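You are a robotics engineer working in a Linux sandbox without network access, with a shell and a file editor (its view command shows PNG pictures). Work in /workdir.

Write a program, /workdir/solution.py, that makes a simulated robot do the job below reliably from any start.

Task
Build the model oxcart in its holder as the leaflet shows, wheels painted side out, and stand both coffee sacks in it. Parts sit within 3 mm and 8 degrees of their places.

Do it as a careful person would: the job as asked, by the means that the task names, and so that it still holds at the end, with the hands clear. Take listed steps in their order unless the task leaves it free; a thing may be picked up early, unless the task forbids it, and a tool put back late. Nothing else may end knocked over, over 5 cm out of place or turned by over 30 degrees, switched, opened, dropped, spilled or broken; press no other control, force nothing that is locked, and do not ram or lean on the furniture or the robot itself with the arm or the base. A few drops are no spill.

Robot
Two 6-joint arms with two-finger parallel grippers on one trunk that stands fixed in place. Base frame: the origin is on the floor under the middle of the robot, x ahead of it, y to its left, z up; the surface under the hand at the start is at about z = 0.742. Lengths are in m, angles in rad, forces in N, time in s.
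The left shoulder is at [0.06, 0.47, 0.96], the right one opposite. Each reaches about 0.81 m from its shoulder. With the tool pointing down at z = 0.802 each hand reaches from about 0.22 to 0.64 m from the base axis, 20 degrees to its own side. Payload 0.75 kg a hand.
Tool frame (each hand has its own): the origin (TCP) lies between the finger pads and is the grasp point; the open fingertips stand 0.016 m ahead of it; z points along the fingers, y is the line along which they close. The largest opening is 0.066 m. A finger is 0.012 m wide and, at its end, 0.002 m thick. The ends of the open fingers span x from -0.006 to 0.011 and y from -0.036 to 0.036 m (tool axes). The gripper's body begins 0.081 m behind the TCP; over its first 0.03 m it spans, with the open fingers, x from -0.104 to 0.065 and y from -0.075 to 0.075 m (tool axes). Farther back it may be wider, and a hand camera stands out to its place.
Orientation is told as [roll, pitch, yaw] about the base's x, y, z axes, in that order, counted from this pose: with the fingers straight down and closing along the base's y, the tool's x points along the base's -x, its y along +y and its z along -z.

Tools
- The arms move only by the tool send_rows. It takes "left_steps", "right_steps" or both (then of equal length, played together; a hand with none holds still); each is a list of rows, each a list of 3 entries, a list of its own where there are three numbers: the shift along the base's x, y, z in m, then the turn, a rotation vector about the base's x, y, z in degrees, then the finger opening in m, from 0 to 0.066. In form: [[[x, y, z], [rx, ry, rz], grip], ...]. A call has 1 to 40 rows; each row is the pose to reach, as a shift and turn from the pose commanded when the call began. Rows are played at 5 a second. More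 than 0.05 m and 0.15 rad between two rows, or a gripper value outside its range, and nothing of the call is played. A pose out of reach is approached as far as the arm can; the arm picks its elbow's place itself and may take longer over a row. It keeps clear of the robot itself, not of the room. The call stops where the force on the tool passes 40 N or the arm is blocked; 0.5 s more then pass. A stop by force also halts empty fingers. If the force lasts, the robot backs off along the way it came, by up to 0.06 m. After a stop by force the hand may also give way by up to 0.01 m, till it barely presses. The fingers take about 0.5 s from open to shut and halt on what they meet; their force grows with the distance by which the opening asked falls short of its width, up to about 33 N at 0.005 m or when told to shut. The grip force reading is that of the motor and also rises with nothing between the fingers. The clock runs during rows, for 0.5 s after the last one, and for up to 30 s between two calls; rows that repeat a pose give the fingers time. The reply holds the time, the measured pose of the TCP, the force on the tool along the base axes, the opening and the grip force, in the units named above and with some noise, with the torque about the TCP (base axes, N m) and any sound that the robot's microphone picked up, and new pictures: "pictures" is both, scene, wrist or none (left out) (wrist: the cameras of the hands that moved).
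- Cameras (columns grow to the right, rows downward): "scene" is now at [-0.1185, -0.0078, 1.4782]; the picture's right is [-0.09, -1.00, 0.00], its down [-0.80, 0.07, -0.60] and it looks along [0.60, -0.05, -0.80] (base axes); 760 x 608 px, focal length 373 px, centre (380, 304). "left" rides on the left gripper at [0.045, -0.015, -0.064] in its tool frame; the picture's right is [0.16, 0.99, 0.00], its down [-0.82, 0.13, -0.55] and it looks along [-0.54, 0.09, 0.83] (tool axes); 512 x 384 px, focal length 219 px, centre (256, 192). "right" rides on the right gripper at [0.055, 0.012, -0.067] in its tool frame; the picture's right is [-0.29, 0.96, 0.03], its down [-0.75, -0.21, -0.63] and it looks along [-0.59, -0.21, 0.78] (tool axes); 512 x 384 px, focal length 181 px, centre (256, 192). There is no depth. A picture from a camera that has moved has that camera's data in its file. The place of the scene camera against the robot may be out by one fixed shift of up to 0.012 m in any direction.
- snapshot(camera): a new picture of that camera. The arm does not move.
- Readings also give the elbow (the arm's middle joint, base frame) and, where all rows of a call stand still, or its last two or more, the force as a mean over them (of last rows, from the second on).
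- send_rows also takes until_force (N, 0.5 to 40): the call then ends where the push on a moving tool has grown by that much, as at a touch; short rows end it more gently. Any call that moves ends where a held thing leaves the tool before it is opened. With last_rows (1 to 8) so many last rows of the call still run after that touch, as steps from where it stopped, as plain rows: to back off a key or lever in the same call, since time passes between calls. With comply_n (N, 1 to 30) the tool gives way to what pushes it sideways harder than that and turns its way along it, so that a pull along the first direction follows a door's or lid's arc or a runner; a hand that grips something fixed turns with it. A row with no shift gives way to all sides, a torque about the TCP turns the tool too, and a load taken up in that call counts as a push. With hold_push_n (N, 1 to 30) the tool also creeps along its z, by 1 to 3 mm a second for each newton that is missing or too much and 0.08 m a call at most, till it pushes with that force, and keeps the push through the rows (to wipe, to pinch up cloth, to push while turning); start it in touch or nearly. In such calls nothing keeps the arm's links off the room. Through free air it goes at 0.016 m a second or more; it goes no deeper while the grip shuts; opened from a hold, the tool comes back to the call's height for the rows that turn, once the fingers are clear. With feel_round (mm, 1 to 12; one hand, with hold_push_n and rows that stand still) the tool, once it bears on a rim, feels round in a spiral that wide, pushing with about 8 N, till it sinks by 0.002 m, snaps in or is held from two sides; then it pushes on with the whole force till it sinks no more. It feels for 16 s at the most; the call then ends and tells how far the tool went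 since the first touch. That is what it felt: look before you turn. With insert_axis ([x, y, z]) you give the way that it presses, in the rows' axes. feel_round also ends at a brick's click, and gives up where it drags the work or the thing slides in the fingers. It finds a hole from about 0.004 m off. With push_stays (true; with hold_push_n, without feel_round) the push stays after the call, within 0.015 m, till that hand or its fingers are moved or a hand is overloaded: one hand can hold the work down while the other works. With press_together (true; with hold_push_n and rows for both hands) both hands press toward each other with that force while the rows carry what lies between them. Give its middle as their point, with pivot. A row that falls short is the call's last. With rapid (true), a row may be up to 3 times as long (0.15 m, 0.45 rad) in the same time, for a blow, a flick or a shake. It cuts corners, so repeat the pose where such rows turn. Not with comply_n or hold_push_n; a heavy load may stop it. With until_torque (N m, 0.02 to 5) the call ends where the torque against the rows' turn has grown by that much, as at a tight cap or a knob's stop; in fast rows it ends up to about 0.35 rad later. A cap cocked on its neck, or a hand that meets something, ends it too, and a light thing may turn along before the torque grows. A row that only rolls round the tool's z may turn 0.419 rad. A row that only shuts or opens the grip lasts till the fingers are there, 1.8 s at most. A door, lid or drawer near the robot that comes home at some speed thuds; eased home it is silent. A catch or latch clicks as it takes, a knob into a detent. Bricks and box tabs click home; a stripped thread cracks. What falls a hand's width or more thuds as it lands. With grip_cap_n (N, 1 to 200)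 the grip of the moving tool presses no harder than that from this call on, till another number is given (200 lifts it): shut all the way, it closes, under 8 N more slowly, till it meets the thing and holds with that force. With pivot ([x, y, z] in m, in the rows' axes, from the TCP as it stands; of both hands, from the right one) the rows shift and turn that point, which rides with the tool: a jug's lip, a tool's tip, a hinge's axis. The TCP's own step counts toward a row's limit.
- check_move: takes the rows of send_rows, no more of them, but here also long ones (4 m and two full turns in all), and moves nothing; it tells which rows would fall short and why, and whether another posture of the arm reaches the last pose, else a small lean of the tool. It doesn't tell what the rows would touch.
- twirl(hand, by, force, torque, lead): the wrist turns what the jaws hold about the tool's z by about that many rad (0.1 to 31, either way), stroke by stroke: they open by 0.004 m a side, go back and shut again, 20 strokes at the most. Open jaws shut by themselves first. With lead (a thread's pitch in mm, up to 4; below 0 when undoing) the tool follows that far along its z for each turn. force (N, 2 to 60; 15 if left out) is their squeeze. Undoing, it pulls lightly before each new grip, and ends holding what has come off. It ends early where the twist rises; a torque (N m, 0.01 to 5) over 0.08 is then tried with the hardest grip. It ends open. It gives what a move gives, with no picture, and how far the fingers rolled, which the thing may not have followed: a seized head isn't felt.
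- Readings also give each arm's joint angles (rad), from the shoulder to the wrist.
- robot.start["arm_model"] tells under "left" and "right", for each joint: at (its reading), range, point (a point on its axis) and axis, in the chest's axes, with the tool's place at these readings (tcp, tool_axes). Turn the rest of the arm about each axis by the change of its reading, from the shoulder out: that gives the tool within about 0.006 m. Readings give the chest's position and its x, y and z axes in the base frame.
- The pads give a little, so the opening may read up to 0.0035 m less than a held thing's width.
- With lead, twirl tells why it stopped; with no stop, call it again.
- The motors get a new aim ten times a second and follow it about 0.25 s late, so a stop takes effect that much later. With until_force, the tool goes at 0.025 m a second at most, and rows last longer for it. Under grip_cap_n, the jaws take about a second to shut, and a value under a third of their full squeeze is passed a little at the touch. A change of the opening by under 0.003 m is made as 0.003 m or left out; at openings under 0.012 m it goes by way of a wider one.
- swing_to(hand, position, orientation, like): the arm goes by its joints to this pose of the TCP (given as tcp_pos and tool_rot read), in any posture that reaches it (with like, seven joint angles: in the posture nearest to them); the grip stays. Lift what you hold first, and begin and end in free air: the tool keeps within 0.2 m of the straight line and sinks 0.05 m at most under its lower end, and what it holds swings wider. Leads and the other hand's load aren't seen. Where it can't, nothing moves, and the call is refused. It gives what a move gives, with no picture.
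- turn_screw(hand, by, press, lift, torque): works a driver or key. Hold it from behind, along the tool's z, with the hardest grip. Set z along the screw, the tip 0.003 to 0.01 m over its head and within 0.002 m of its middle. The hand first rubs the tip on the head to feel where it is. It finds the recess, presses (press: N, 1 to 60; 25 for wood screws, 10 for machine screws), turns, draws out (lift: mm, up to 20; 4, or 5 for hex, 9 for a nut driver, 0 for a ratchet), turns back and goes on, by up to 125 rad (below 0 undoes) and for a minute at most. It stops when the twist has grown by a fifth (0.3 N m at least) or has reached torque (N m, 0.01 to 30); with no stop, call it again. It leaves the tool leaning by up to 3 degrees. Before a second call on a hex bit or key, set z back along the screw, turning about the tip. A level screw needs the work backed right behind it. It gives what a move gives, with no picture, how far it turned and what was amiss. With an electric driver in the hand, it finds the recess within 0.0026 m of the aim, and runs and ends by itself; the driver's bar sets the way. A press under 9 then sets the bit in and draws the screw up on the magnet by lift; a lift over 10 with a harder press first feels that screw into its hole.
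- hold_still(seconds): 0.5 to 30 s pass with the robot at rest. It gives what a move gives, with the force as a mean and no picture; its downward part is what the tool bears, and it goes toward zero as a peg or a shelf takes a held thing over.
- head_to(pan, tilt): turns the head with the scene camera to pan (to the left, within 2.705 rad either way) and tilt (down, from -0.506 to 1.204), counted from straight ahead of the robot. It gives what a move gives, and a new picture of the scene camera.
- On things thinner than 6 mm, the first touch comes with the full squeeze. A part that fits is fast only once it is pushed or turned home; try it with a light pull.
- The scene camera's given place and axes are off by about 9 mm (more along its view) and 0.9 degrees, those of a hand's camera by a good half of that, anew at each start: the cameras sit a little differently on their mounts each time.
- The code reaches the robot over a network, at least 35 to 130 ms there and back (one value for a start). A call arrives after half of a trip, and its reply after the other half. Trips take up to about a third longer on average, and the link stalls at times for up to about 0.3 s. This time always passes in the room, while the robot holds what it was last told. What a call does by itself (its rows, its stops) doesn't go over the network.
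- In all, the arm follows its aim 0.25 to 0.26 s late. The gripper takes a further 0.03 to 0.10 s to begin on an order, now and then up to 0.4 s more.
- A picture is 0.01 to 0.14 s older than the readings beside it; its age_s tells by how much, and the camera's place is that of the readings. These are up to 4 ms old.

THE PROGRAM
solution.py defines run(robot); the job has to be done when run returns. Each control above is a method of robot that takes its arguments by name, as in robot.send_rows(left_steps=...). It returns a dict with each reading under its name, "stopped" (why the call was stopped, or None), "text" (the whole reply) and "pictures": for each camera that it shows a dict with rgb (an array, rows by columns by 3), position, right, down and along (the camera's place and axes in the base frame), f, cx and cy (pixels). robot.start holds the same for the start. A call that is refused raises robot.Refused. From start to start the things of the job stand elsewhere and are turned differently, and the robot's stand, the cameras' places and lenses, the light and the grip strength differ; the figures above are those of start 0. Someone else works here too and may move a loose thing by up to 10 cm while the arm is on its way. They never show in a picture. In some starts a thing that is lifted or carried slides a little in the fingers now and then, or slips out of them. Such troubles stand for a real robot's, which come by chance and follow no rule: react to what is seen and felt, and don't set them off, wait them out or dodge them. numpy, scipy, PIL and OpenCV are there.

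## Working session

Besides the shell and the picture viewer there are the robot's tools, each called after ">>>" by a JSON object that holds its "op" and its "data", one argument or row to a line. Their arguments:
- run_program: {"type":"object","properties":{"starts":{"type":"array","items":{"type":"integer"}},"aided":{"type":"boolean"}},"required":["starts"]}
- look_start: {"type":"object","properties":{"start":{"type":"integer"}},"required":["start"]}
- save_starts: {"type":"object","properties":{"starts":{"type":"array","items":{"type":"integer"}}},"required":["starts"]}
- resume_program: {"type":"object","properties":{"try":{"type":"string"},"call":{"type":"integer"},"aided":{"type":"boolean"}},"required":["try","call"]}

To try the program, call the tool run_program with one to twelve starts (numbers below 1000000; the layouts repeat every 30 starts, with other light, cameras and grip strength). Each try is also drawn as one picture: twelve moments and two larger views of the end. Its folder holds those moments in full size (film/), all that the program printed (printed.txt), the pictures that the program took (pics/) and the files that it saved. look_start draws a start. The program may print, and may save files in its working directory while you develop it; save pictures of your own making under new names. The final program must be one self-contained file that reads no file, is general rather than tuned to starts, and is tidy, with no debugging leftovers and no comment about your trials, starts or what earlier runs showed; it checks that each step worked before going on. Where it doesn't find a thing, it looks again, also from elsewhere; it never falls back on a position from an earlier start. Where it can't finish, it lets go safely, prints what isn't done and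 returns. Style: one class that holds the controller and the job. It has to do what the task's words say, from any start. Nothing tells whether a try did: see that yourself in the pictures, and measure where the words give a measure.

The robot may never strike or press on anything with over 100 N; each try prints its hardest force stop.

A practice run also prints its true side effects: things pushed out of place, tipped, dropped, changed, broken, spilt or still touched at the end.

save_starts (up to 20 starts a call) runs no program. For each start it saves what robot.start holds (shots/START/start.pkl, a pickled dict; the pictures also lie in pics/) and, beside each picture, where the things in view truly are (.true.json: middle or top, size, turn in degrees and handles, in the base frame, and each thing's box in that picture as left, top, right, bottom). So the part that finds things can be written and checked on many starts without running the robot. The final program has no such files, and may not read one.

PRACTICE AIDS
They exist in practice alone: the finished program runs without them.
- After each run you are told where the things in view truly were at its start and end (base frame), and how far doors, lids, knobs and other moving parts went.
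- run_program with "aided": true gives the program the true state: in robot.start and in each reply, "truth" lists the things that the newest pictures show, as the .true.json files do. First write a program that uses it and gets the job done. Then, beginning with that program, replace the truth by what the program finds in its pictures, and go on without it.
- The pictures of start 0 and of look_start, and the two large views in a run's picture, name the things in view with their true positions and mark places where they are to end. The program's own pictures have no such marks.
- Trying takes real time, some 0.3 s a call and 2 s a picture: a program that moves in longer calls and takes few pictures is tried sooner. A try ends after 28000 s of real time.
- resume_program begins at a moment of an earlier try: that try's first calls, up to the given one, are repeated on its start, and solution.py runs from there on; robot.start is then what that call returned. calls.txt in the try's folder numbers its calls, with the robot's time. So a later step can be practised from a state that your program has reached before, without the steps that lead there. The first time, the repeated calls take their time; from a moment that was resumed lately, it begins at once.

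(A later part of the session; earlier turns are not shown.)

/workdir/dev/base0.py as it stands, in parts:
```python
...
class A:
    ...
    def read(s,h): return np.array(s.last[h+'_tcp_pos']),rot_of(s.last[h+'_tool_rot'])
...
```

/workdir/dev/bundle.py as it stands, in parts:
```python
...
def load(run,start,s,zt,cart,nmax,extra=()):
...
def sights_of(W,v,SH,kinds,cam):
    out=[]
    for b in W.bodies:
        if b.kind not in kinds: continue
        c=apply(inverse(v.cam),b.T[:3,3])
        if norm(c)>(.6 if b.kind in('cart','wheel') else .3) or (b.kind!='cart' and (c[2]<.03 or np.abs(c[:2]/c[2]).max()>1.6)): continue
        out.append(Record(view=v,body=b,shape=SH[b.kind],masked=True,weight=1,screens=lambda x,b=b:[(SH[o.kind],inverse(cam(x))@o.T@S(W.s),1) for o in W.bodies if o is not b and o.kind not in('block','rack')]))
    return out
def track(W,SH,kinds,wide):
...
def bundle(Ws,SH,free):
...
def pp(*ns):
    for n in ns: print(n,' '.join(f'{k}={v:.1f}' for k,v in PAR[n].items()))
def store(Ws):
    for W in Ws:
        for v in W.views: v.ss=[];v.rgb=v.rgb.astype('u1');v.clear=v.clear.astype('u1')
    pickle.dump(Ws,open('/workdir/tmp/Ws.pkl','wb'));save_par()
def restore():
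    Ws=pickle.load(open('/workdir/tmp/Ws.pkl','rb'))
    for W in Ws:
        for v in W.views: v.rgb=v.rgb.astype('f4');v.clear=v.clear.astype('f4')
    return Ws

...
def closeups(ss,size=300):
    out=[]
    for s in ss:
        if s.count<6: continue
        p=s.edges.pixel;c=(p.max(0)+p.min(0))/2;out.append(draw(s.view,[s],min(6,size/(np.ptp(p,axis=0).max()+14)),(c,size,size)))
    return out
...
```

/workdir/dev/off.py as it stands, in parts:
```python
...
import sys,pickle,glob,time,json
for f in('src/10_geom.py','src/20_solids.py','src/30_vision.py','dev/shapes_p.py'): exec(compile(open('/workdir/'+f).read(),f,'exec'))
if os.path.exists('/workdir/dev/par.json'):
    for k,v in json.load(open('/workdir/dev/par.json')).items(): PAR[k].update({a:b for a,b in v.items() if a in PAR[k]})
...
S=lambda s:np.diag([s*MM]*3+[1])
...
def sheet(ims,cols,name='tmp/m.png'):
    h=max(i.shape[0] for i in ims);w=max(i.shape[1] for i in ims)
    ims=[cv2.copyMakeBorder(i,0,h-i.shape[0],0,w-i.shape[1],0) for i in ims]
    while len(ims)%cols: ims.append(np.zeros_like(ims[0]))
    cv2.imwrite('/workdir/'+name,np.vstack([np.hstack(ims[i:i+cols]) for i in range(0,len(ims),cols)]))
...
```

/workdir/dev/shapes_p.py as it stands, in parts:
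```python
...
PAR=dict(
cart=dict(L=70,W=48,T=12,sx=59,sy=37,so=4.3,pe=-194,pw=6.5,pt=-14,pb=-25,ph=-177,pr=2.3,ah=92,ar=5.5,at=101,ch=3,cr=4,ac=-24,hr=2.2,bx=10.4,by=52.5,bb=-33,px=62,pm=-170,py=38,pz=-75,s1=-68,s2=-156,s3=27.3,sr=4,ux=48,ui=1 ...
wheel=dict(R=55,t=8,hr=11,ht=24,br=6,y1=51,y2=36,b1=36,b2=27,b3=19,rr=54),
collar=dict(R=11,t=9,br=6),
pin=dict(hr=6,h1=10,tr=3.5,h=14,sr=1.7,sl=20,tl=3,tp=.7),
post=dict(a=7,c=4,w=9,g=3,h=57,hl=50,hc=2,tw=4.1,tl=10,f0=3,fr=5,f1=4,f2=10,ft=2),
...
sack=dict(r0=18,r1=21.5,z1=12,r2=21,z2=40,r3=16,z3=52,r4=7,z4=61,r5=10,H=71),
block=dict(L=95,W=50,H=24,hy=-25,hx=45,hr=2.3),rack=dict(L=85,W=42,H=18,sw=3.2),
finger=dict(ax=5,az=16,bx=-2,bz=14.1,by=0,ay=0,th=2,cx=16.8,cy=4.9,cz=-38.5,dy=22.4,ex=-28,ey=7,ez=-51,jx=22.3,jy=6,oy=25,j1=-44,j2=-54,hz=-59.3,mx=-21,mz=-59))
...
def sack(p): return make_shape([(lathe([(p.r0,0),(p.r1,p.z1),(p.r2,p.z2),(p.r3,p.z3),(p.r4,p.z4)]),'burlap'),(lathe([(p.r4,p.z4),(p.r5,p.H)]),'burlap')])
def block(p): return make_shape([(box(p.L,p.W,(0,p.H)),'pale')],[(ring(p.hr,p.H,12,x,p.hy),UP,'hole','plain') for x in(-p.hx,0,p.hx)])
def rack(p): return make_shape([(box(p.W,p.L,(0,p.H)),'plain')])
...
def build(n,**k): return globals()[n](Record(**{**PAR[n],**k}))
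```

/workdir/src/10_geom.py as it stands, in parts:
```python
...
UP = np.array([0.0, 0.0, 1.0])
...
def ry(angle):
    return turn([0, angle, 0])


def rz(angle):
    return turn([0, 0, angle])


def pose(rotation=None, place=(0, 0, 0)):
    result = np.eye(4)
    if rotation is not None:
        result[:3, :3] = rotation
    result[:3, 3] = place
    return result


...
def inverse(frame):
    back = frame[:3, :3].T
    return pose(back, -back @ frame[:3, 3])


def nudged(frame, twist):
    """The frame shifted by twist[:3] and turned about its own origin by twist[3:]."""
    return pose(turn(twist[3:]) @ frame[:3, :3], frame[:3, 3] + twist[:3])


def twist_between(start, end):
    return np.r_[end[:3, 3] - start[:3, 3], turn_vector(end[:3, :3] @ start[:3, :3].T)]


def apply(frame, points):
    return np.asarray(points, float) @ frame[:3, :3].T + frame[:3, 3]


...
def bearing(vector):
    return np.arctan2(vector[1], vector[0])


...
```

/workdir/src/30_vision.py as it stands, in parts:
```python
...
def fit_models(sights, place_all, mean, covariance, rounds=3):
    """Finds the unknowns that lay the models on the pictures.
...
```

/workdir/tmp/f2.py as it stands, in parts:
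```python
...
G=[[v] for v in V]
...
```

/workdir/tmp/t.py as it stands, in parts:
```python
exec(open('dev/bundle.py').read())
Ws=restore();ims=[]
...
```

View /workdir/tmp/m.png

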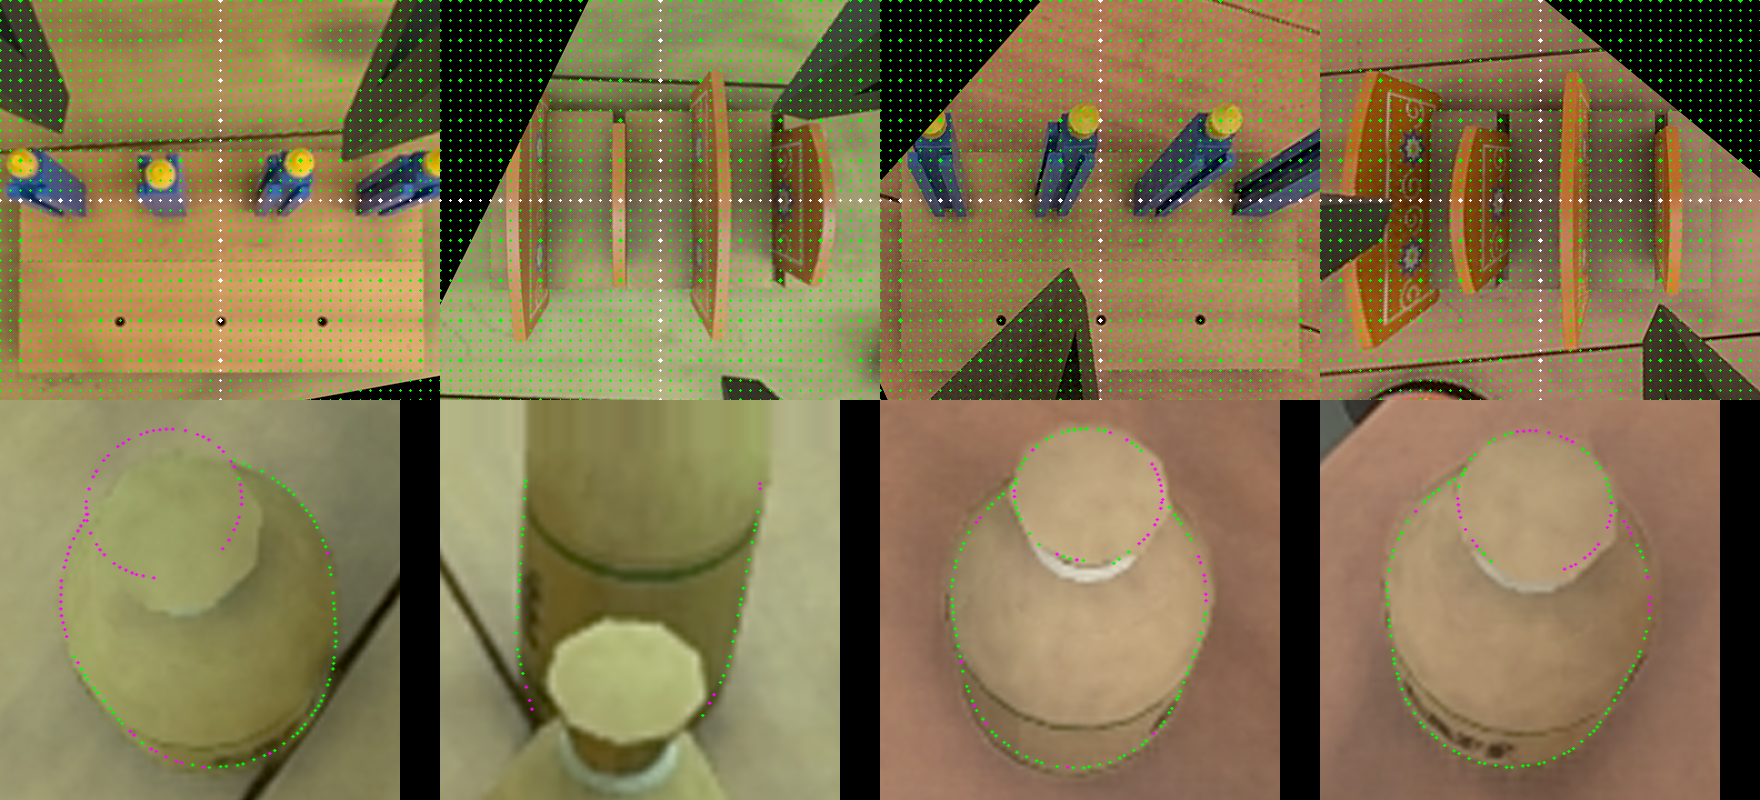

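```bash
cd /workdir && python - <<'E'
import json
s=open('dev/shapes_p.py').read()
s=s.replace("block=dict(L=95,W=50,H=24,hy=-25,hx=45,hr=2.3),rack=dict(L=85,W=42,H=18,sw=3.2)","block=dict(L=100,W=25,V=-85,H=24,hy=-60,hx=50,hr=2.3),rack=dict(L=85,W=45,H=18)")
s=s.replace("box(p.L,p.W,(0,p.H)),'pale')","box(p.L,(p.V,p.W),(0,p.H)),'plain')")
open('dev/shapes_p.py','w').write(s)
p=json.load(open('dev/par.json'))
for k in('block','rack','side','end'): del p[k]
json.dump(p,open('dev/par.json','w'))
s=open('dev/bundle.py').read().replace("S(W.s),1) for o in W.bodies if o is not b and o.kind not in('block','rack')]","S(W.s),0 if o.kind in('block','rack') else 1) for o in W.bodies if o is not b]")
open('dev/bundle.py','w').write(s)
E
cat > tmp/b6.py <<'E'
exec(open('dev/bundle.py').read())
Ws=restore();OK=.35;DAMP=1;SH={k:build(k) for k in PAR}
Ws[2].views=[v for v in Ws[2].views if v.n not in(9,10)]
for W in Ws[:2]:
    ps=[b for b in W.bodies if b.kind=='post'];c=np.mean([b.T0[:3,3] for b in ps],0);c[2]=W.zt;T=pose(rz(bearing(ps[3].T[:3,3]-ps[0].T[:3,3])),c)
    W.bodies.append(Record(kind='block',T=T,T0=T.copy(),sig=np.array([.5,.5,.1,1,1,10])*MM))
    for b in ps: b.T0[2,3]+=.001;b.T[2,3]+=.001;b.sig[2]=.001
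    ps=[b for b in W.bodies if b.kind in('side','end')];c=np.mean([b.T0[:3,3] for b in ps],0);c[2]=W.zt;T=pose(rz(np.pi/2+bearing(ps[3].T[:3,3]-ps[0].T[:3,3])),c)
    W.bodies.append(Record(kind='rack',T=T,T0=T.copy(),sig=np.array([.5,.5,.1,1,1,10])*MM))
    for b in ps: b.T=b.T0.copy();b.sig[2]=.0005
    for b in W.bodies:
        if b.kind=='sack': b.T[2,3]=W.zt;b.sig[:2]=.003
    W.bodies[0].T[2,3]=W.zt+.084*W.s
    for v in W.views: v.cam[2,3]+=.0025
    for v in W.views:
        if v.n>=(57 if W.s>1 else 62) or 24<=v.n<=28: v.ok=False
K=['cart','wheel','post','side','end','yoke','collar','pin','sack','block','rack']
for it in range(6):
    SH={k:build(k) for k in PAR}
    for W in Ws: track(W,SH,K,len(W.bodies)>1)
    bundle(Ws,SH,{'wheel':['hr','ht','br','R','t'],**{k:[a for a in PAR[k] if a not in('fx','fz') and (k,a) not in(('end','rx'),('cart','H'))] for k in K[:1]+K[2:]}})
pp(*K)
for W in Ws[:2]: print((W.bodies[0].T[2,3]-W.zt)/W.s,W.s,[(v.n,round(float(v.q_),2)) for v in W.views if v.q_<.7]);print([(b.kind,(twist_between(b.T0,b.T)[:3]*1000).round(1).tolist()) for b in W.bodies if b.kind in('post','side','wheel')])
ims=[]
for k in K[-3:]:
    ims+=[closeups([s],300)[0] for W in Ws[:2] for s in sorted([s for v in W.views if v.ok for s in v.ss if s.body.kind==k],key=lambda s:-s.n*s.q)[:9:3]]
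sheet(ims,6)
store(Ws)
E
cp tmp/Ws.pkl tmp/Ws1.pkl; rm tmp/m.png; time python tmp/b6.py
```

```text
cart L=72.6 W=50.3 T=13.7 sx=60.6 sy=38.3 so=4.5 pe=-201.6 pw=7.0 pt=-14.1 pb=-25.8 ph=-183.6 pr=2.4 ah=95.3 ar=5.7 at=104.9 ch=3.1 cr=4.4 ac=-25.7 hr=2.1 bx=10.9 by=54.0 bb=-34.7 px=64.8 pm=-175.8 py=39.6 pz=-78.4 s1=-70.3 s2=-161.5 s3=28.1 sr=3.8 ux=50.2 ui=11.7 uy=29.9 vx=-146.6 vm=-166.2 vy=11.7 H=84.0
wheel R=56.1 t=7.6 hr=13.0 ht=23.1 br=6.5 y1=54.8 y2=31.4 b1=45.3 b2=25.9 b3=20.5 rr=54.0
post a=7.8 c=4.5 w=8.1 g=2.9 h=55.8 hl=51.4 hc=1.5 tw=4.3 tl=11.8 f0=1.6 fr=5.1 f1=6.4 f2=9.8 ft=1.2
side L=55.5 t=2.4 h=45.0 H=56.1 m=53.3 fx=47.5 fz=39.5 rx=25.4 rz=22.6 rr=8.1
end L=33.4 t=2.4 h=45.3 H=56.4 m=53.7 fx=26.0 fz=39.5 rx=0.0 rz=23.1 rr=8.9
yoke L=66.6 w=7.7 cw=7.9 nx=8.4 n0=9.5 nz=6.9 cx=13.3 cz=15.7 x1=17.8 x2=23.0 a1=7.0 a2=10.1 xm=35.4 x3=47.4 x4=52.8 x5=62.2 e=12.0 e2=18.0 e3=21.7 x6=62.4 H=21.7 hr=2.4
collar R=10.9 t=8.1 br=6.5
pin hr=5.7 h1=10.9 tr=3.4 h=14.1 sr=1.6 sl=19.8 tl=3.4 tp=1.0
sack r0=17.0 r1=21.8 z1=7.6 r2=21.7 z2=41.1 r3=15.7 z3=51.5 r4=7.3 z4=61.3 r5=10.9 H=68.5
block L=100.6 W=25.4 V=-85.3 H=25.7 hy=-60.2 hx=50.3 hr=2.5
rack L=85.6 W=45.2 H=19.0
0.0847451963150292 0.9643917310668355 [(25, 0.67), (28, 0.58), (69, 0.63), (70, 0.59)]
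[('wheel', [0.1, 0.1, 0.1]), ('wheel', [-0.0, -0.2, -0.0]), ('post', [-0.3, 0.5, -0.0]), ('post', [1.5, 0.9, 0.5]), ('post', [-1.1, 1.1, 0.7]), ('post', [-0.4, 0.5, 0.5]), ('side', [0.3, 0.2, 0.4]), ('side', [0.3, -0.6, 0.4])]
0.08471852433316034 1.0297178055037988 []
[('wheel', [0.2, 0.2, 0.1]), ('wheel', [-0.2, -0.1, 0.1]), ('post', [-0.4, 1.0, 1.2]), ('post', [-0.9, 1.3, 1.0]), ('post', [-0.3, -0.7, 0.8]), ('post', [1.3, 1.4, 0.6]), ('side', [0.0, -0.2, 0.6]), ('side', [0.4, -0.9, 0.5])]
real	4m4.573s
user	3m46.175s
sys	0m4.330s
```

View /workdir/tmp/m.png

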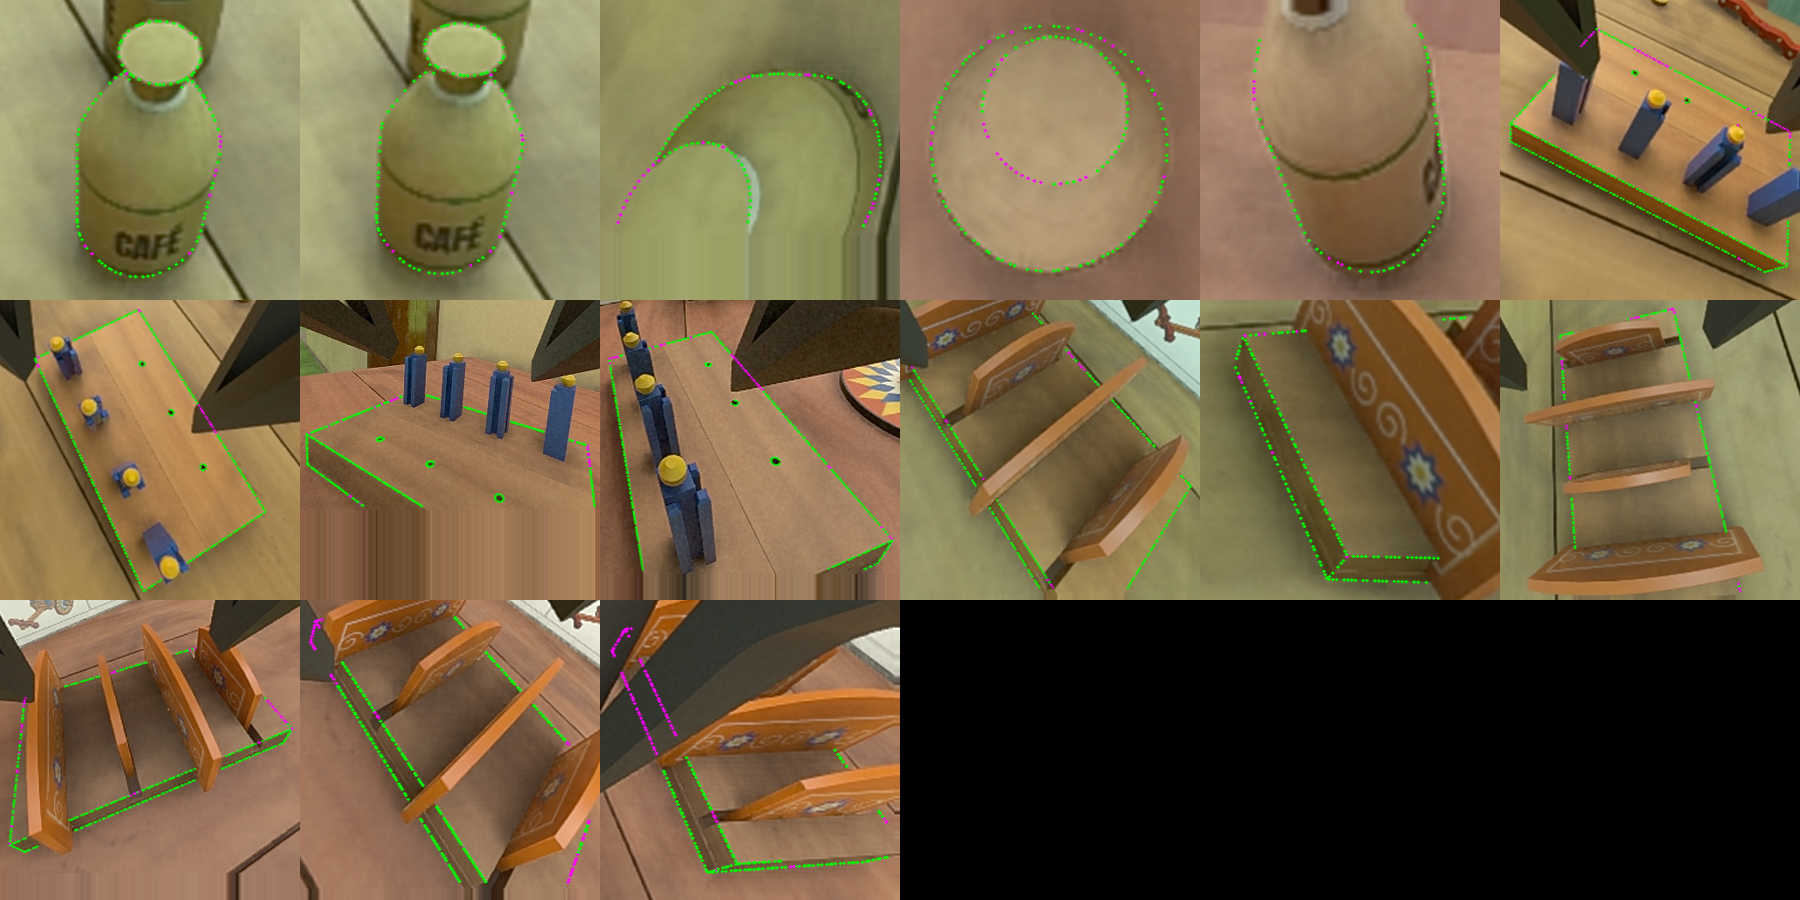

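```bash
cd /workdir && cat > tmp/ex.py <<'E'
exec(open('dev/bundle.py').read())
Ws=restore()
pickle.dump([[dict(n=v.n,hand=v.hand,q=v.q,qcmd=v.qcmd,cam=v.cam,tool=v.tool,read=v.read,mount=v.mount,info=v.info) for v in W.views if v.ok and v.hand==h and v.q_>.66] for W in Ws[:2] for h in('left','right')],open('tmp/arm.pkl','wb'))
E
python tmp/ex.py; cat > tmp/am.py <<'E'
exec(open('dev/off.py').read())
from scipy.optimize import least_squares
D=pickle.load(open('tmp/arm.pkl','rb'))
def chain(h,q):
    s=np.array([.06,.47 if h=='left' else -.47,.96]);ax=[UP];R=rz(q[0]);ax.append(R[:,1]);R=R@ry(q[1]);e=s+R@[.05955,0,.3];ax.append(R[:,1]);R=R@ry(q[2]);w=e+R[:,2]*.3;ax.append(R[:,2])
    R=R@rz(q[3]);ax.append(R[:,1]);R=R@ry(q[4]);ax.append(R[:,2]);R=R@rz(q[5]);return pose(R,w+R[:,2]*.19974),np.array(ax),np.array([s,s,e,w,w,w])
def torque(h,q):
    T,ax,pt=chain(h,q);ms=[(.8,pt[1]+.7*(pt[2]-pt[1]),1),(.75,pt[2]+.6*(pt[3]-pt[2]),2),(.85,apply(T,[-.005,0,-.115]),5)]
    return np.array([sum(m*np.cross(c-pt[j],-9.81*UP)@ax[j] for m,c,k in ms if j<=k) for j in range(6)])
def fit(d,feat,sig,show=False):
    h=d[0]['hand'];m0=inverse(d[0]['tool'])@d[0]['read'];F=[feat(v) for v in d]
    Wt=[np.linalg.cholesky(np.linalg.inv(np.linalg.inv(v['info'])*9+np.diag([.0004]*3+[.002]*3)**2)).T for v in d]
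    def pred(x): return [chain(h,v['q']+f@x[6:])[0]@nudged(m0,x[:6]) for v,f in zip(d,F)]
    sg=np.r_[[.006]*3,[.008]*3,sig]
    r=least_squares(lambda x:np.r_[np.concatenate([w@twist_between(p,v['cam']) for p,v,w in zip(pred(x),d,Wt)]),x/sg],np.zeros(len(sg)),loss='soft_l1',f_scale=2)
    mi=inverse(nudged(m0,r.x[:6]));e=np.array([twist_between(p@mi,v['cam']@mi) for p,v in zip(pred(r.x),d)])*1000
    print(h[0],int(r.cost),'rms',np.sqrt((e**2).mean(0)).round(1),'x',(r.x*1000).round(1))
    return r.x,e
for d in D:
    for v in d: v['tau']=torque(v['hand'],v['q'])
if __name__=='__main__':
  for d in D: print('finger mount',(twist_between(inverse(d[0]['tool'])@d[0]['read'],d[0]['mount'])*1000).round(1), 'raw rms',np.sqrt(np.mean([twist_between(v['read'],v['cam'])**2 for v in d],0))*1000)
  for d in D: fit(d,lambda v:np.eye(6),[.03]*6)
  for d in D: fit(d,lambda v:np.c_[np.eye(6),np.diag(v['tau'])[:,1:5]],[.03]*10)
  for d in D: fit(d,lambda v:np.c_[np.eye(6),np.diag(v['tau'])[:,1:5],np.diag(np.tanh(v['tau']/.02))[:,3:]],[.03]*13)
E
python tmp/am.py
```

```text
finger mount [ -0.6  -2.4  -2.9  -7.5  -4.  -13.8] raw rms [12.359  8.13  19.684  8.04  19.87  24.436]
finger mount [-2.5  1.7 -2.4  3.9 -3.2  5.7] raw rms [ 2.515  6.135  4.61  18.494 24.687 16.377]
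finger mount [-2.1 -2.7 -0.8 -0.9 -3.4  4.7] raw rms [ 4.288  6.935  2.392 23.04  36.264 44.685]
finger mount [-11.4  -1.6  10.3   2.3  -8.6   2.8] raw rms [ 6.559  9.067 10.111 23.781 33.656 56.33 ]
l 214 rms [1.  1.8 0.7 3.4 5.6 2.7] x [ 10.5  -2.2 -21.2  -3.6  -6.6   0.3 -13.   -0.8  -2.8  15.   -7.7   3.9]
r 84 rms [0.8 0.6 0.8 2.9 3.7 2.4] x [  0.6   0.9  -3.2  -0.6  -3.9  -2.4 -16.6  -4.6   2.3  39.6   9.3 -38.3]
l 108 rms [0.8 1.1 0.5 2.5 2.5 1.8] x [  0.3  -3.4  -0.6  -3.7  -0.5   0.5 -20.6   1.6  -1.9  44.4 -13.2   3.1]
r 51 rms [0.5 0.7 0.4 2.  2.3 1.3] x [ -9.   -1.3   9.9   2.6  -5.8  -1.9  14.6   3.7  -0.9 -35.2  -9.6 -29. ]
l 171 rms [0.9 1.8 0.6 3.7 5.5 1.6] x [ 10.2  -2.1 -20.2  -3.9  -6.5   0.4 -12.7 -11.5   2.7  14.8  -7.1   4.6   1.   -1.1  18.9   8.3]
r 79 rms [0.7 0.7 0.8 3.1 3.4 2.4] x [  0.6   0.9  -3.3  -0.6  -4.1  -2.4 -16.7   1.5   7.   39.9   8.3 -38.5  -0.6  -1.5  -0.4   8.2]
l 90 rms [0.7 1.1 0.5 2.5 2.2 1.4] x [  0.1  -3.4  -0.4  -3.8  -1.1   0.5 -20.6  -3.    6.8  44.7 -11.9   3.3   0.6  -2.8   7.1   4.6]
r 48 rms [0.5 0.6 0.4 1.8 2.5 1.2] x [ -9.   -1.4   9.8   2.6  -5.8  -1.9  14.6   1.8   6.9 -35.2  -9.2 -29.    0.3  -2.4  -1.    4.6]
l 166 rms [0.9 1.7 0.6 3.8 5.5 1.7] x [ 10.2  -2.1 -20.3  -3.8  -6.9   0.3 -12.7 -10.9   2.2  14.9  -7.    4.5   1.   -1.   11.2   3.8   2.1   0.6   0.8]
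r 78 rms [0.7 0.7 0.8 3.1 3.5 2.5] x [  0.6   0.9  -3.3  -0.6  -4.1  -2.4 -16.7   1.6   8.1  39.8   7.6 -38.4  -0.6  -1.8   0.2   6.1  -0.2   1.4  -0. ]
l 89 rms [0.7 1.  0.5 2.5 2.3 1.5] x [  0.1  -3.5  -0.5  -3.9  -1.1   0.5 -20.5  -2.9   6.8  44.7 -12.    3.4   0.6  -2.9   4.2   2.1   0.9   0.7   0.1]
r 47 rms [0.5 0.6 0.4 1.8 2.5 1.1] x [ -9.   -1.4   9.9   2.6  -5.8  -1.9  14.7   1.7   7.3 -35.3  -9.5 -28.9   0.3  -2.5  -2.4  -0.3   0.4   1.    0.5]
```

```bash
cd /workdir && cat > tmp/am2.py <<'E'
__name__='x'
exec(open('tmp/am.py').read())
X=[]
for d in D:
    for v in d: v['e']=v['qcmd']-v['q']
    d[:]=d[1:]
    x,e=fit(d,lambda v:np.c_[np.eye(6),np.diag(np.tanh((v['e']-np.mean([u['e'] for u in d],0))/.002))],[.03]*6+[.003]*6)
    x,e=fit(d,lambda v:np.eye(6),[.03]*6);X.append(x)
    if len(X) in(1,3):
        for v,r in zip(d,e):
            sd=np.sqrt(np.diag(np.linalg.inv(v['info'])))*1000;R=rz(v['q'][0])
            if sd[:3].max()<.6: print(v['n'],v['q'].round(1),(v['e']*1000).round(0),(r[:3]@R).round(1),(r[3:]@R).round(0),sd[:3].max().round(2))
pickle.dump(X,open('tmp/armx.pkl','wb'))
E
python tmp/am2.py; cat tmp/f2.py
```

```text
l 187 rms [0.9 1.7 0.7 3.5 5.6 2.9] x [ 10.1  -2.1 -20.9  -3.4  -6.9   0.3 -13.1  -1.8  -1.5  15.   -8.4   4.1   1.4  -0.3  -0.9  -3.    0.1  -2. ]
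l 212 rms [1.1 1.8 0.7 3.5 5.7 2.7] x [ 10.3  -2.3 -21.   -3.4  -6.6   0.3 -13.1  -0.7  -2.8  15.2  -7.7   4. ]
2 [-0.8  0.5  1.4  0.3  1.1 -0.9] [  1.  -6. -10.   4.  -3.  -1.] [-0.1 -0.2  0.9] [-4. -3.  1.] 0.36
3 [-0.7  0.5  1.5  0.2  0.8 -0.4] [-0. -6. -2. -2. -4. -2.] [-0.8  0.4 -0.6] [0. 1. 2.] 0.24
4 [-0.9  0.6  1.1  0.5  1.3 -1.2] [ -0.  -1. -15.   5.  -1.  -2.] [-1.4 -0.2 -0.3] [-3.  1.  3.] 0.21
5 [-0.5  0.4  1.6 -0.6  0.9  1.4] [-0. -4. -5. -2. -0. -5.] [0.2 0.  0.2] [ 1. -3. -4.] 0.32
6 [-1.1  0.4  1.8  1.   0.9 -2.1] [-1. -4. -2.  6.  4. -5.] [ 0.1 -0.8  0.6] [-5. -2.  6.] 0.32
8 [-0.4  0.3  2.  -1.   0.6  1. ] [ 0. -5. -2.  5. -0. -9.] [0.4 0.4 0.6] [-2. -5. -2.] 0.3
9 [-0.8  0.8  0.8  0.   1.7 -0.4] [-1. -7. -9.  2.  2.  0.] [-0.7  0.3 -0.5] [-5. -1. -1.] 0.47
10 [-0.7  0.9  0.7 -0.1  1.7  0.3] [ -1.  -3. -15.  -2.  -2.   0.] [-0.7  0.3 -0.9] [-3. -1. -0.] 0.41
11 [-1.  -0.   2.4  1.3  0.4 -1.8] [-1. -2. -5. -2. -1.  8.] [ 1.4 -1.4  1.5] [ 1. -3.  5.] 0.24
12 [-0.6  0.3  1.5 -0.1  1.   3. ] [ -0.  -2. -20.  -1.   2.  -1.] [-1.7  0.2  0.5] [-2. -5. -1.] 0.55
13 [-0.8  0.4  1.4  0.1  1.2 -0.5] [  1.  -5. -15.  -0.  -1.  -2.] [-0.2  0.1  0.1] [-3. -1.  0.] 0.5
14 [-1.1  0.5  1.6  0.8  1.1 -0. ] [-0. -4. -6.  4. -2.  2.] [ 1.4 -2.3 -0.1] [-1. -4.  3.] 0.38
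15 [-0.8  0.5  1.5  0.2  1.   1.7] [  2.  -4. -16.   1.   2.   1.] [-0.1 -1.2  0.4] [-2. -5.  1.] 0.2
18 [-0.9  0.2  2.1  1.3  0.4 -2.4] [-1. -3. -3. -2.  3.  7.] [ 0.5 -0.1  1.5] [ 1. -5.  4.] 0.34
19 [-0.2  0.3  1.7 -0.7  1.2  1.2] [  2.  -4. -16.  -5.   1.   1.] [0.  2.  0.1] [ 0. -7. -2.] 0.59
22 [-0.2  0.4  1.6 -0.8  1.  -3. ] [  1.   1. -11.   0.   5.  -8.] [-2.4  1.8  0.1] [-1. -7. -2.] 0.55
23 [-0.8  0.6  1.3  0.6  1.1  0.7] [ -0.  -8. -14.   1.  -3.   1.] [-0.3 -1.5 -0.2] [-2. -3.  4.] 0.33
24 [-0.2  0.4  1.6  0.3  1.1  2. ] [ 0. -4. -6. -1.  1.  1.] [-2.1  0.2 -1.3] [-1. -2. -0.] 0.23
25 [ 0.   0.6  1.2 -0.1  1.5  0.1] [  1. -11. -10.  -3.  -1.  -2.] [-0.4  3.1 -1.5] [-1. -1. -2.] 0.3
26 [ 0.1  0.7  1.  -0.2  1.6 -0.8] [  1.  -6. -16.  -4.   2.  -2.] [-1.4  4.6 -0.5] [-3. -6. -2.] 0.37
27 [-0.   0.4  1.4 -0.   1.2 -1.9] [ 1. -3. -3. -1. -3.  5.] [-3.3  4.9  0.3] [ -9. -15.  -4.] 0.25
29 [-0.6  0.2  2.2  0.1  0.6 -0.6] [ 1. -2. -5. -3.  4.  2.] [ 0.8 -1.2  0.1] [-1. -0.  0.] 0.2
30 [-0.7  0.2  2.2  0.3  0.7  1. ] [ -1.  -5. -13.  -2.  -1.  -0.] [ 0.2 -2.  -0.2] [-1. -1.  1.] 0.15
31 [-0.6  0.1  2.4 -0.2  0.4 -1.8] [ 1.  0. -4.  6. -2. -8.] [-0.2 -0.3  0.1] [-3. -3. -1.] 0.29
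32 [-0.2  0.6  1.7 -0.7  0.8  1.8] [  1.  -6. -14.  -2.  -1.  -4.] [-1.   1.2 -0.3] [ 3. -9.  1.] 0.24
33 [-0.4  0.7  1.4 -0.1  1.   1.3] [  0.  -7. -18.   0.   6.  -3.] [-0.8 -0.1 -0.6] [ 0. -1.  1.] 0.24
34 [-0.2  0.6  1.9 -1.2  0.5  2.1] [-1. -6. -5.  1.  2. -6.] [ 0.4  0.3 -0.6] [ -3. -14.  -2.] 0.36
35 [-0.1  0.1  2.5 -0.6  0.4  0.3] [-2. -0. -1. -7. -1.  7.] [ 0.2  1.7 -1.1] [-0. -1. -5.] 0.1
36 [-0.1  0.   2.6 -0.6  0.4  1. ] [-2.  0. -0. -3.  3.  3.] [ 0.4  0.4 -0.8] [-1. -3. -5.] 0.27
38 [ 0.2 -0.1  2.4  0.   0.8  1.7] [ 1. -0. -2.  0. -3.  1.] [-0.4  2.3  0.3] [ 4. -3. -0.] 0.37
39 [0.2 0.  2.4 0.  0.8 1.6] [  1.  -0. -15.  -2.   3.   2.] [-0.3  2.1  0.2] [ 3. -3.  0.] 0.27
r 79 rms [0.6 0.6 0.8 2.9 3.5 2.4] x [  0.5   0.6  -3.    1.   -4.4  -2.3 -16.8  -4.5   2.1  40.    9.5 -37.9   0.3  -0.1   0.2  -0.3   0.4   0.5]
r 81 rms [0.6 0.6 0.8 2.9 3.6 2.4] x [  0.4   0.6  -3.1   1.1  -4.4  -2.3 -16.7  -4.6   2.3  39.9   9.2 -37.8]
l 102 rms [0.8 1.1 0.5 2.6 2.4 1.6] x [  0.1  -3.6  -0.3  -4.5  -0.5   0.5 -20.6   1.2  -1.7  44.7 -13.1   2.9   0.5   0.4   0.3  -0.9   0.2  -0.7]
l 106 rms [0.8 1.1 0.5 2.6 2.5 1.9] x [  0.2  -3.5  -0.5  -4.5  -0.3   0.5 -20.6   1.7  -1.9  44.7 -13.3   2.9]
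2 [-1.   0.7  1.   0.3  1.3 -0.8] [ 0. -8.  2.  5. -6. -3.] [ 0.1 -0.1  0. ] [-2.  0. -1.] 0.33
3 [-0.9  0.7  1.1  0.2  0.9 -0.4] [  1. -11.  -2.  -1.   3.   2.] [0.3 0.4 0.7] [ 1. -0.  2.] 0.25
4 [-1.   0.9  0.7  0.4  1.4 -1.1] [ -0. -17.   6.   5.  -9.  -4.] [-0.2  0.4 -0. ] [-3.  2.  2.] 0.28
5 [-0.7  0.6  1.3 -0.5  1.   1.2] [  5.  -4. -10.  -1.   1.  -1.] [ 0.2  0.3 -0.8] [-0. -1. -2.] 0.31
6 [-1.2  0.6  1.5  0.9  0.9 -1.9] [ -3.  -1. -12.   4.   3.   4.] [ 1.2 -0.5  0.5] [-2.  1.  4.] 0.19
7 [-0.8  0.5  1.4 -0.3  1.   0.3] [  2. -10.  -6.  -3.  -5.   3.] [ 0.3 -0.6 -0.3] [ 1. -0. -0.] 0.46
8 [-0.8  0.5  1.3 -0.1  1.   1. ] [ -1.  -5. -10.  -4.  -8.   2.] [ 0.7  0.2 -0.3] [ 1.  0. -2.] 0.47
9 [-1.   0.6  1.   0.1  1.3 -0.6] [ -1.  -1. -14.   2.   4.   3.] [0.3 0.  0.3] [-3. -0. -1.] 0.39
10 [-1.   0.6  1.4  0.4  0.8 -0.2] [  1. -11.  -4.   4.  -3.  -1.] [1.1 0.6 0.9] [ 0. -0.  0.] 0.19
11 [-1.3  0.7  1.3  0.9  1.1 -2.4] [  1.  -8. -10.   4.  -2.   8.] [ 0.7 -0.1  0.6] [-4.  3.  6.] 0.24
12 [-0.8  0.6  1.5  0.2  0.5  0.1] [  4. -10.  -5.  -9.   1.   7.] [ 0.7  0.4 -0.7] [0. 1. 3.] 0.26
13 [-1.   0.7  1.2  0.3  1.1  1.7] [ -2.  -5. -16.   2.   1.   3.] [ 0.6 -1.   0.3] [0. 0. 1.] 0.27
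14 [-0.6  0.6  1.5 -0.8  0.9 -0.9] [ 2. -3. -7. -4. -1. -1.] [ 0.2  0.1 -0.4] [ 2. -5.  1.] 0.24
15 [-0.7  0.4  1.7 -0.8  0.6 -2.9] [-2. -7. -8. -1. -1. -1.] [ 0.4 -0.2  0.3] [ 3. -3. -1.] 0.31
17 [-0.9  0.6  1.1  0.1  1.2 -1.9] [ 2. -5. -9.  2.  5. -1.] [ 0.1 -0.6 -0.1] [-1.  1.  0.] 0.42
18 [-1.2  0.5  1.8  1.2  0.7 -1.3] [ 1. -5. -1.  7. -5. -2.] [ 1.7 -0.9  1.1] [0. 0. 2.] 0.21
19 [-1.2  0.6  1.3  0.6  1.   0.9] [  2.  -1. -11.  -1.   1.   1.] [ 1.1 -1.  -0.2] [-1.  4.  2.] 0.25
20 [-0.6  0.5  1.4 -0.8  1.1  2.4] [ 3. -6. -7. -6.  2.  1.] [ 0.6  0.5 -0.4] [ 0. -4.  1.] 0.3
21 [-1.   0.2  1.8  0.1  0.5 -2.4] [ 0. -8. -4. -1. -0.  4.] [ 0.9 -1.1  1. ] [ 2. -3.  1.] 0.43
22 [-1.   0.7  1.   0.1  1.3  2. ] [ -2.  -1. -12.  -1.   4.  -2.] [ 0.9 -1.1  0.3] [-1. -1. -1.] 0.3
23 [-1.1  0.3  1.7  0.7  0.6  2.8] [-1. -3. -9. -0. -1.  6.] [ 0.6 -0.6  0.5] [2. 2. 3.] 0.59
24 [-0.5  0.5  1.7  0.8  0.6  2.8] [ -1.  -5. -17.   1.   2.   3.] [-1.1  1.5  0.2] [2. 3. 2.] 0.21
25 [-0.7  0.7  1.3  0.9  1.1 -1.8] [  0.  -6. -13.   3.   2.   7.] [-2.2  0.5 -0.6] [2. 1. 1.] 0.28
26 [-0.3  0.5  1.3 -0.1  1.  -2.1] [  2.  -1. -21.   3.  11.   2.] [-1.7  1.3 -0.3] [ 5.  0. -1.] 0.29
27 [-0.5  0.5  1.6  0.6  0.6  1.4] [ 2. -4. -3. -4. -8.  3.] [-1.1  1.7 -0.8] [2. 5. 3.] 0.17
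28 [-0.   0.7  1.1 -0.5  1.2  1.8] [ -0.  -5. -13.  -4.   2.  -5.] [-1.2  2.2 -0.2] [ 3. -4. -3.] 0.13
29 [-0.4  0.3  2.1 -0.4  0.6  0.3] [-0.  2. -2. -5. -7.  4.] [-1.   0.1  0.1] [ 3. -0. -1.] 0.23
30 [-0.6  0.5  1.7  0.   1.   2. ] [  1. -13.  -1.  -4.  -2.   4.] [-0.6 -0.2 -0.2] [-0.  3.  2.] 0.28
31 [-0.5  0.4  1.9 -0.   0.8 -1.5] [ 2. -7. -7.  2.  5. -2.] [-1.  -0.1 -0. ] [ 0. -4. -0.] 0.19
33 [-0.4  0.1  2.5 -0.1  0.4  1. ] [ 5. -7. -5. -7.  2.  8.] [-0.9 -0.5 -0.9] [-1. -0.  0.] 0.33
r 48 rms [0.5 0.6 0.4 2.  2.3 1.3] x [ -9.3  -1.4   9.7   4.9  -5.6  -1.9  14.5   3.6  -0.8 -35.1  -9.5 -29.    0.4  -0.5  -0.3   0.2  -0.    0.2]
r 50 rms [0.5 0.6 0.4 2.  2.2 1.2] x [ -9.3  -1.4   9.7   4.8  -5.6  -1.9  14.6   3.7  -0.8 -35.2  -9.6 -28.9]
exec(open('dev/off.py').read())
V=[mkview(pickle.load(open(f'shots/{s}/start.pkl','rb')),h) for s in range(30) for h in('left','right')]
G=[[v] for v in V]
G[24]+=[mkview(pickle.load(open(f'runs/006_start12/r00{i}.pkl','rb')),'left') for i in(1,2,3,5,6)]
keys=[k for k in PAR['finger'] if k not in('mz',)]
for it in range(4):
    sh=build('finger');D=shape_slopes('finger',keys);H=np.eye(len(keys))/4;g=np.zeros(len(keys));X=[];SS=[];t=time.time()
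    for vs in G:
        ss=[Record(view=v,shape=sh,k=k,screens=lambda x,v=v,k=k:[(sh,fplace(nudged(vs[0].mount,x),v.gap,-k),.3)],masked=False,weight=1) for v in vs for k in(1,-1)]
        pl=lambda x:np.array([fplace(nudged(vs[0].mount,x),s.view.gap,s.k) for s in ss])
        x,C=fit_models(ss,pl,np.zeros(6),np.diag([.007]*3+[.008]*3)**2,5);X.append(np.r_[x*1000,np.mean([s.score for s in ss])]);SS.append(ss)
        if X[-1][6]<.6: continue
        A=[];b=[];P=pl(x);ch=np.stack([(pl(x+1e-5*e)-P)[:,:3].reshape(-1,12)/1e-5 for e in np.eye(6)],2)
        for s,M,c in zip(ss,P,ch):
            e=s.edges;w=support(e.place,e.rating,0*e.weight,.8);w/=w.sum(1,keepdims=True)+.15;r=(w*e.place).sum(1)/(w.sum(1)+1e-9);w=np.sqrt(w.sum(1)*e.weight)/.4
            A.append(np.c_[e.lever@c,np.einsum('ni,nik->nk',e.lever[:,3::4]@M[:3,:3],D[e.index])]*w[:,None]);b.append(r*w)
        pr=1/np.array([.005]*3+[.006]*3);A.append(np.c_[np.diag(pr),np.zeros((6,len(keys)))]);b.append(-x*pr)
        A=np.vstack(A);b=np.concatenate(b);Q=np.linalg.qr(A[:,:6])[0];B=A[:,6:]-Q@(Q.T@A[:,6:]);H+=B.T@B;g+=B.T@b
    X=np.array(X);print(time.time()-t,X.mean(0),X.std(0),np.sort(X[:,6])[:6]);d=np.linalg.solve(H,g)
    for k,x in zip(keys,d): PAR['finger'][k]+=x
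print({k:round(float(v),1) for k,v in PAR['finger'].items()});print(X[24],X[25],X[0],X[1]);save_par()
sheet([draw(SS[i][j].view,SS[i],1.2)[:330] for i,j in((0,0),(1,0),(24,4),(24,8),(25,0),(int(X[:,6].argmin()),0))],3)
```

```bash
cd /workdir && cat > tmp/am3.py <<'E'
__name__='x'
exec(open('tmp/am.py').read())
for d in D: x,e=fit(d,lambda v:np.c_[np.eye(6),np.diag(v['q']-np.mean([u['q'] for u in d],0))],[.03]*6+[.01]*6)
exec(open('dev/bundle.py').read())
Ws=restore();sh=build('cart')
for W in Ws[:2]:
    for h in('left','right'):
        X=[];I=[]
        for v in W.views:
            if v.hand!=h or not v.ok: continue
            s=Record(view=v,shape=sh,masked=True,weight=1,screens=lambda x:[])
            K=lambda x:np.array([[1+x[6],0,x[7],0],[0,1+x[6],x[8],0],[0,0,1,0],[0,0,0,1]])
            x,C=fit_models([s],lambda x:np.array([K(x)@inverse(nudged(v.cam,x[:6]))@W.bodies[0].T@S(W.s)]),np.zeros(9),np.diag([.003]*3+[.01]*3+[.02]*3)**2,5)
            if s.count>200 and s.score>.7: X.append(x[6:]);I.append(1/np.diag(C)[6:])
        X=np.array(X);I=np.array(I);print(h,len(X),(X*I).sum(0)/I.sum(0)*1000,X.std(0)*1000,np.median(I,0)**-.5*1000)
E
python tmp/am3.py
```

```text
l 124 rms [0.7 1.  0.5 3.8 5.5 3.8] x [ 10.   -2.  -19.3  -3.8  -6.6   0.3 -12.3  -6.8  -0.6  15.2  -4.7   4.6   9.1   6.6  -0.1  -7.3  -0.9   0.1]
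r 81 rms [0.7 0.6 0.9 2.8 3.7 2.3] x [  0.6   0.8  -3.3  -0.7  -3.9  -2.4 -16.7  -4.2   2.4  39.7   8.9 -38.4   0.1  -4.7  -1.9   0.4   0.3   0.1]
l 82 rms [0.8 0.8 0.5 2.5 2.1 2. ] x [  0.2  -3.4   0.3  -3.6  -0.7   0.5 -20.5   0.   -2.5  44.1 -10.5   3.7   4.6   5.7   3.5  -2.6   1.4   0.1]
r 44 rms [0.5 0.5 0.4 1.8 2.3 1.3] x [ -9.1  -1.4  10.2   2.7  -5.8  -1.9  14.8   3.4  -1.3 -35.4  -8.6 -28.8   2.9   1.9   1.1   0.8  -2.2   0.4]
left 24 [1.836 0.617 0.019] [3.321 3.08  3.441] [8.493 7.188 7.248]
right 23 [1.466 1.787 1.284] [2.461 2.238 3.558] [7.846 6.41  7.086]
left 23 [-2.814 -0.868 -1.069] [5.411 2.793 4.955] [7.869 6.362 6.83 ]
right 24 [ 2.262 -0.033  2.958] [3.649 3.722 3.846] [8.149 6.867 7.14 ]
```

```bash
cd /workdir && python - <<'E'
import json
p=json.load(open('dev/par.json'))
for k in('ax','bx','cx','ex','jx','mx'): p['finger'][k]+=2.6
json.dump(p,open('dev/par.json','w'))
s=open('tmp/f2.py').read()
s=s.replace("keys=[k","""KN=dict(zip((24,25,0,1),pickle.load(open('tmp/armx.pkl','rb'))))
for i,x in KN.items():
    for v in G[i]: v.mount=nudged(v.mount,x[:6])
keys=[k""")
s=s.replace("for vs in G:\n","for gi,vs in enumerate(G):\n        a=vs[0].mount[:3,2];C0=np.diag([.003]*3+[.006]*3)**2;C0[:3,:3]+=np.outer(a,a)*.007**2\n        if gi in KN: C0=np.diag([.0004]*3+[.002]*3)**2\n")
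s=s.replace("np.diag([.007]*3+[.008]*3)**2,5)","C0,5)").replace("if X[-1][6]<.6: continue","if X[-1][6]<.6 and gi not in KN: continue")
s=s.replace("pr=1/np.array([.005]*3+[.006]*3);A.append(np.c_[np.diag(pr),np.zeros((6,len(keys)))]);b.append(-x*pr)","pr=np.linalg.inv(np.linalg.cholesky(C0));A.append(np.c_[pr,np.zeros((6,len(keys)))]);b.append(-pr@x)").replace("0*e.weight,.8)","0*e.weight,1.5)").replace("range(4):","range(6):")
s=s.replace("sheet(","print(np.array([x[:3]@g[0].mount[:3,:3] for x,g in zip(X,G)]).std(0))\nsheet(")
open('tmp/f3.py','w').write(s)
E
rm tmp/m.png; python tmp/f3.py | tail -5
```

```text
6.477572917938232 [ 1.835  0.564 -0.246  0.981 -0.193  0.264  0.791] [4.088 3.029 4.077 5.914 4.283 5.495 0.077] [0.536 0.634 0.666 0.69  0.703 0.712]
6.529067516326904 [ 1.843  0.535 -0.18   0.856  0.487  0.285  0.788] [4.242 2.966 4.16  5.855 4.519 5.671 0.083] [0.449 0.641 0.646 0.674 0.71  0.712]
{'ax': 8.4, 'az': 17.5, 'bx': -1.3, 'bz': 17.1, 'by': -0.1, 'ay': 0.1, 'th': 1.7, 'cx': 19.1, 'cy': 4.7, 'cz': -35.6, 'dy': 24.8, 'ex': -24.8, 'ey': 6.4, 'ez': -47.8, 'jx': 25.4, 'jy': 5.8, 'oy': 26.2, 'j1': -41.5, 'j2': -48.8, 'hz': -55.4, 'mx': -16.3, 'mz': -55.4}
[-0.73   0.618  1.027 -0.6   -1.677  1.075  0.641] [ 0.175  0.385  0.741 -0.829  1.739  2.402  0.864] [ 0.349  0.315  0.383 -0.268 -0.298  2.231  0.939] [ 0.558  0.009  1.417 -1.64   0.063  5.016  0.856]
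[2.781 3.34  5.023]
```

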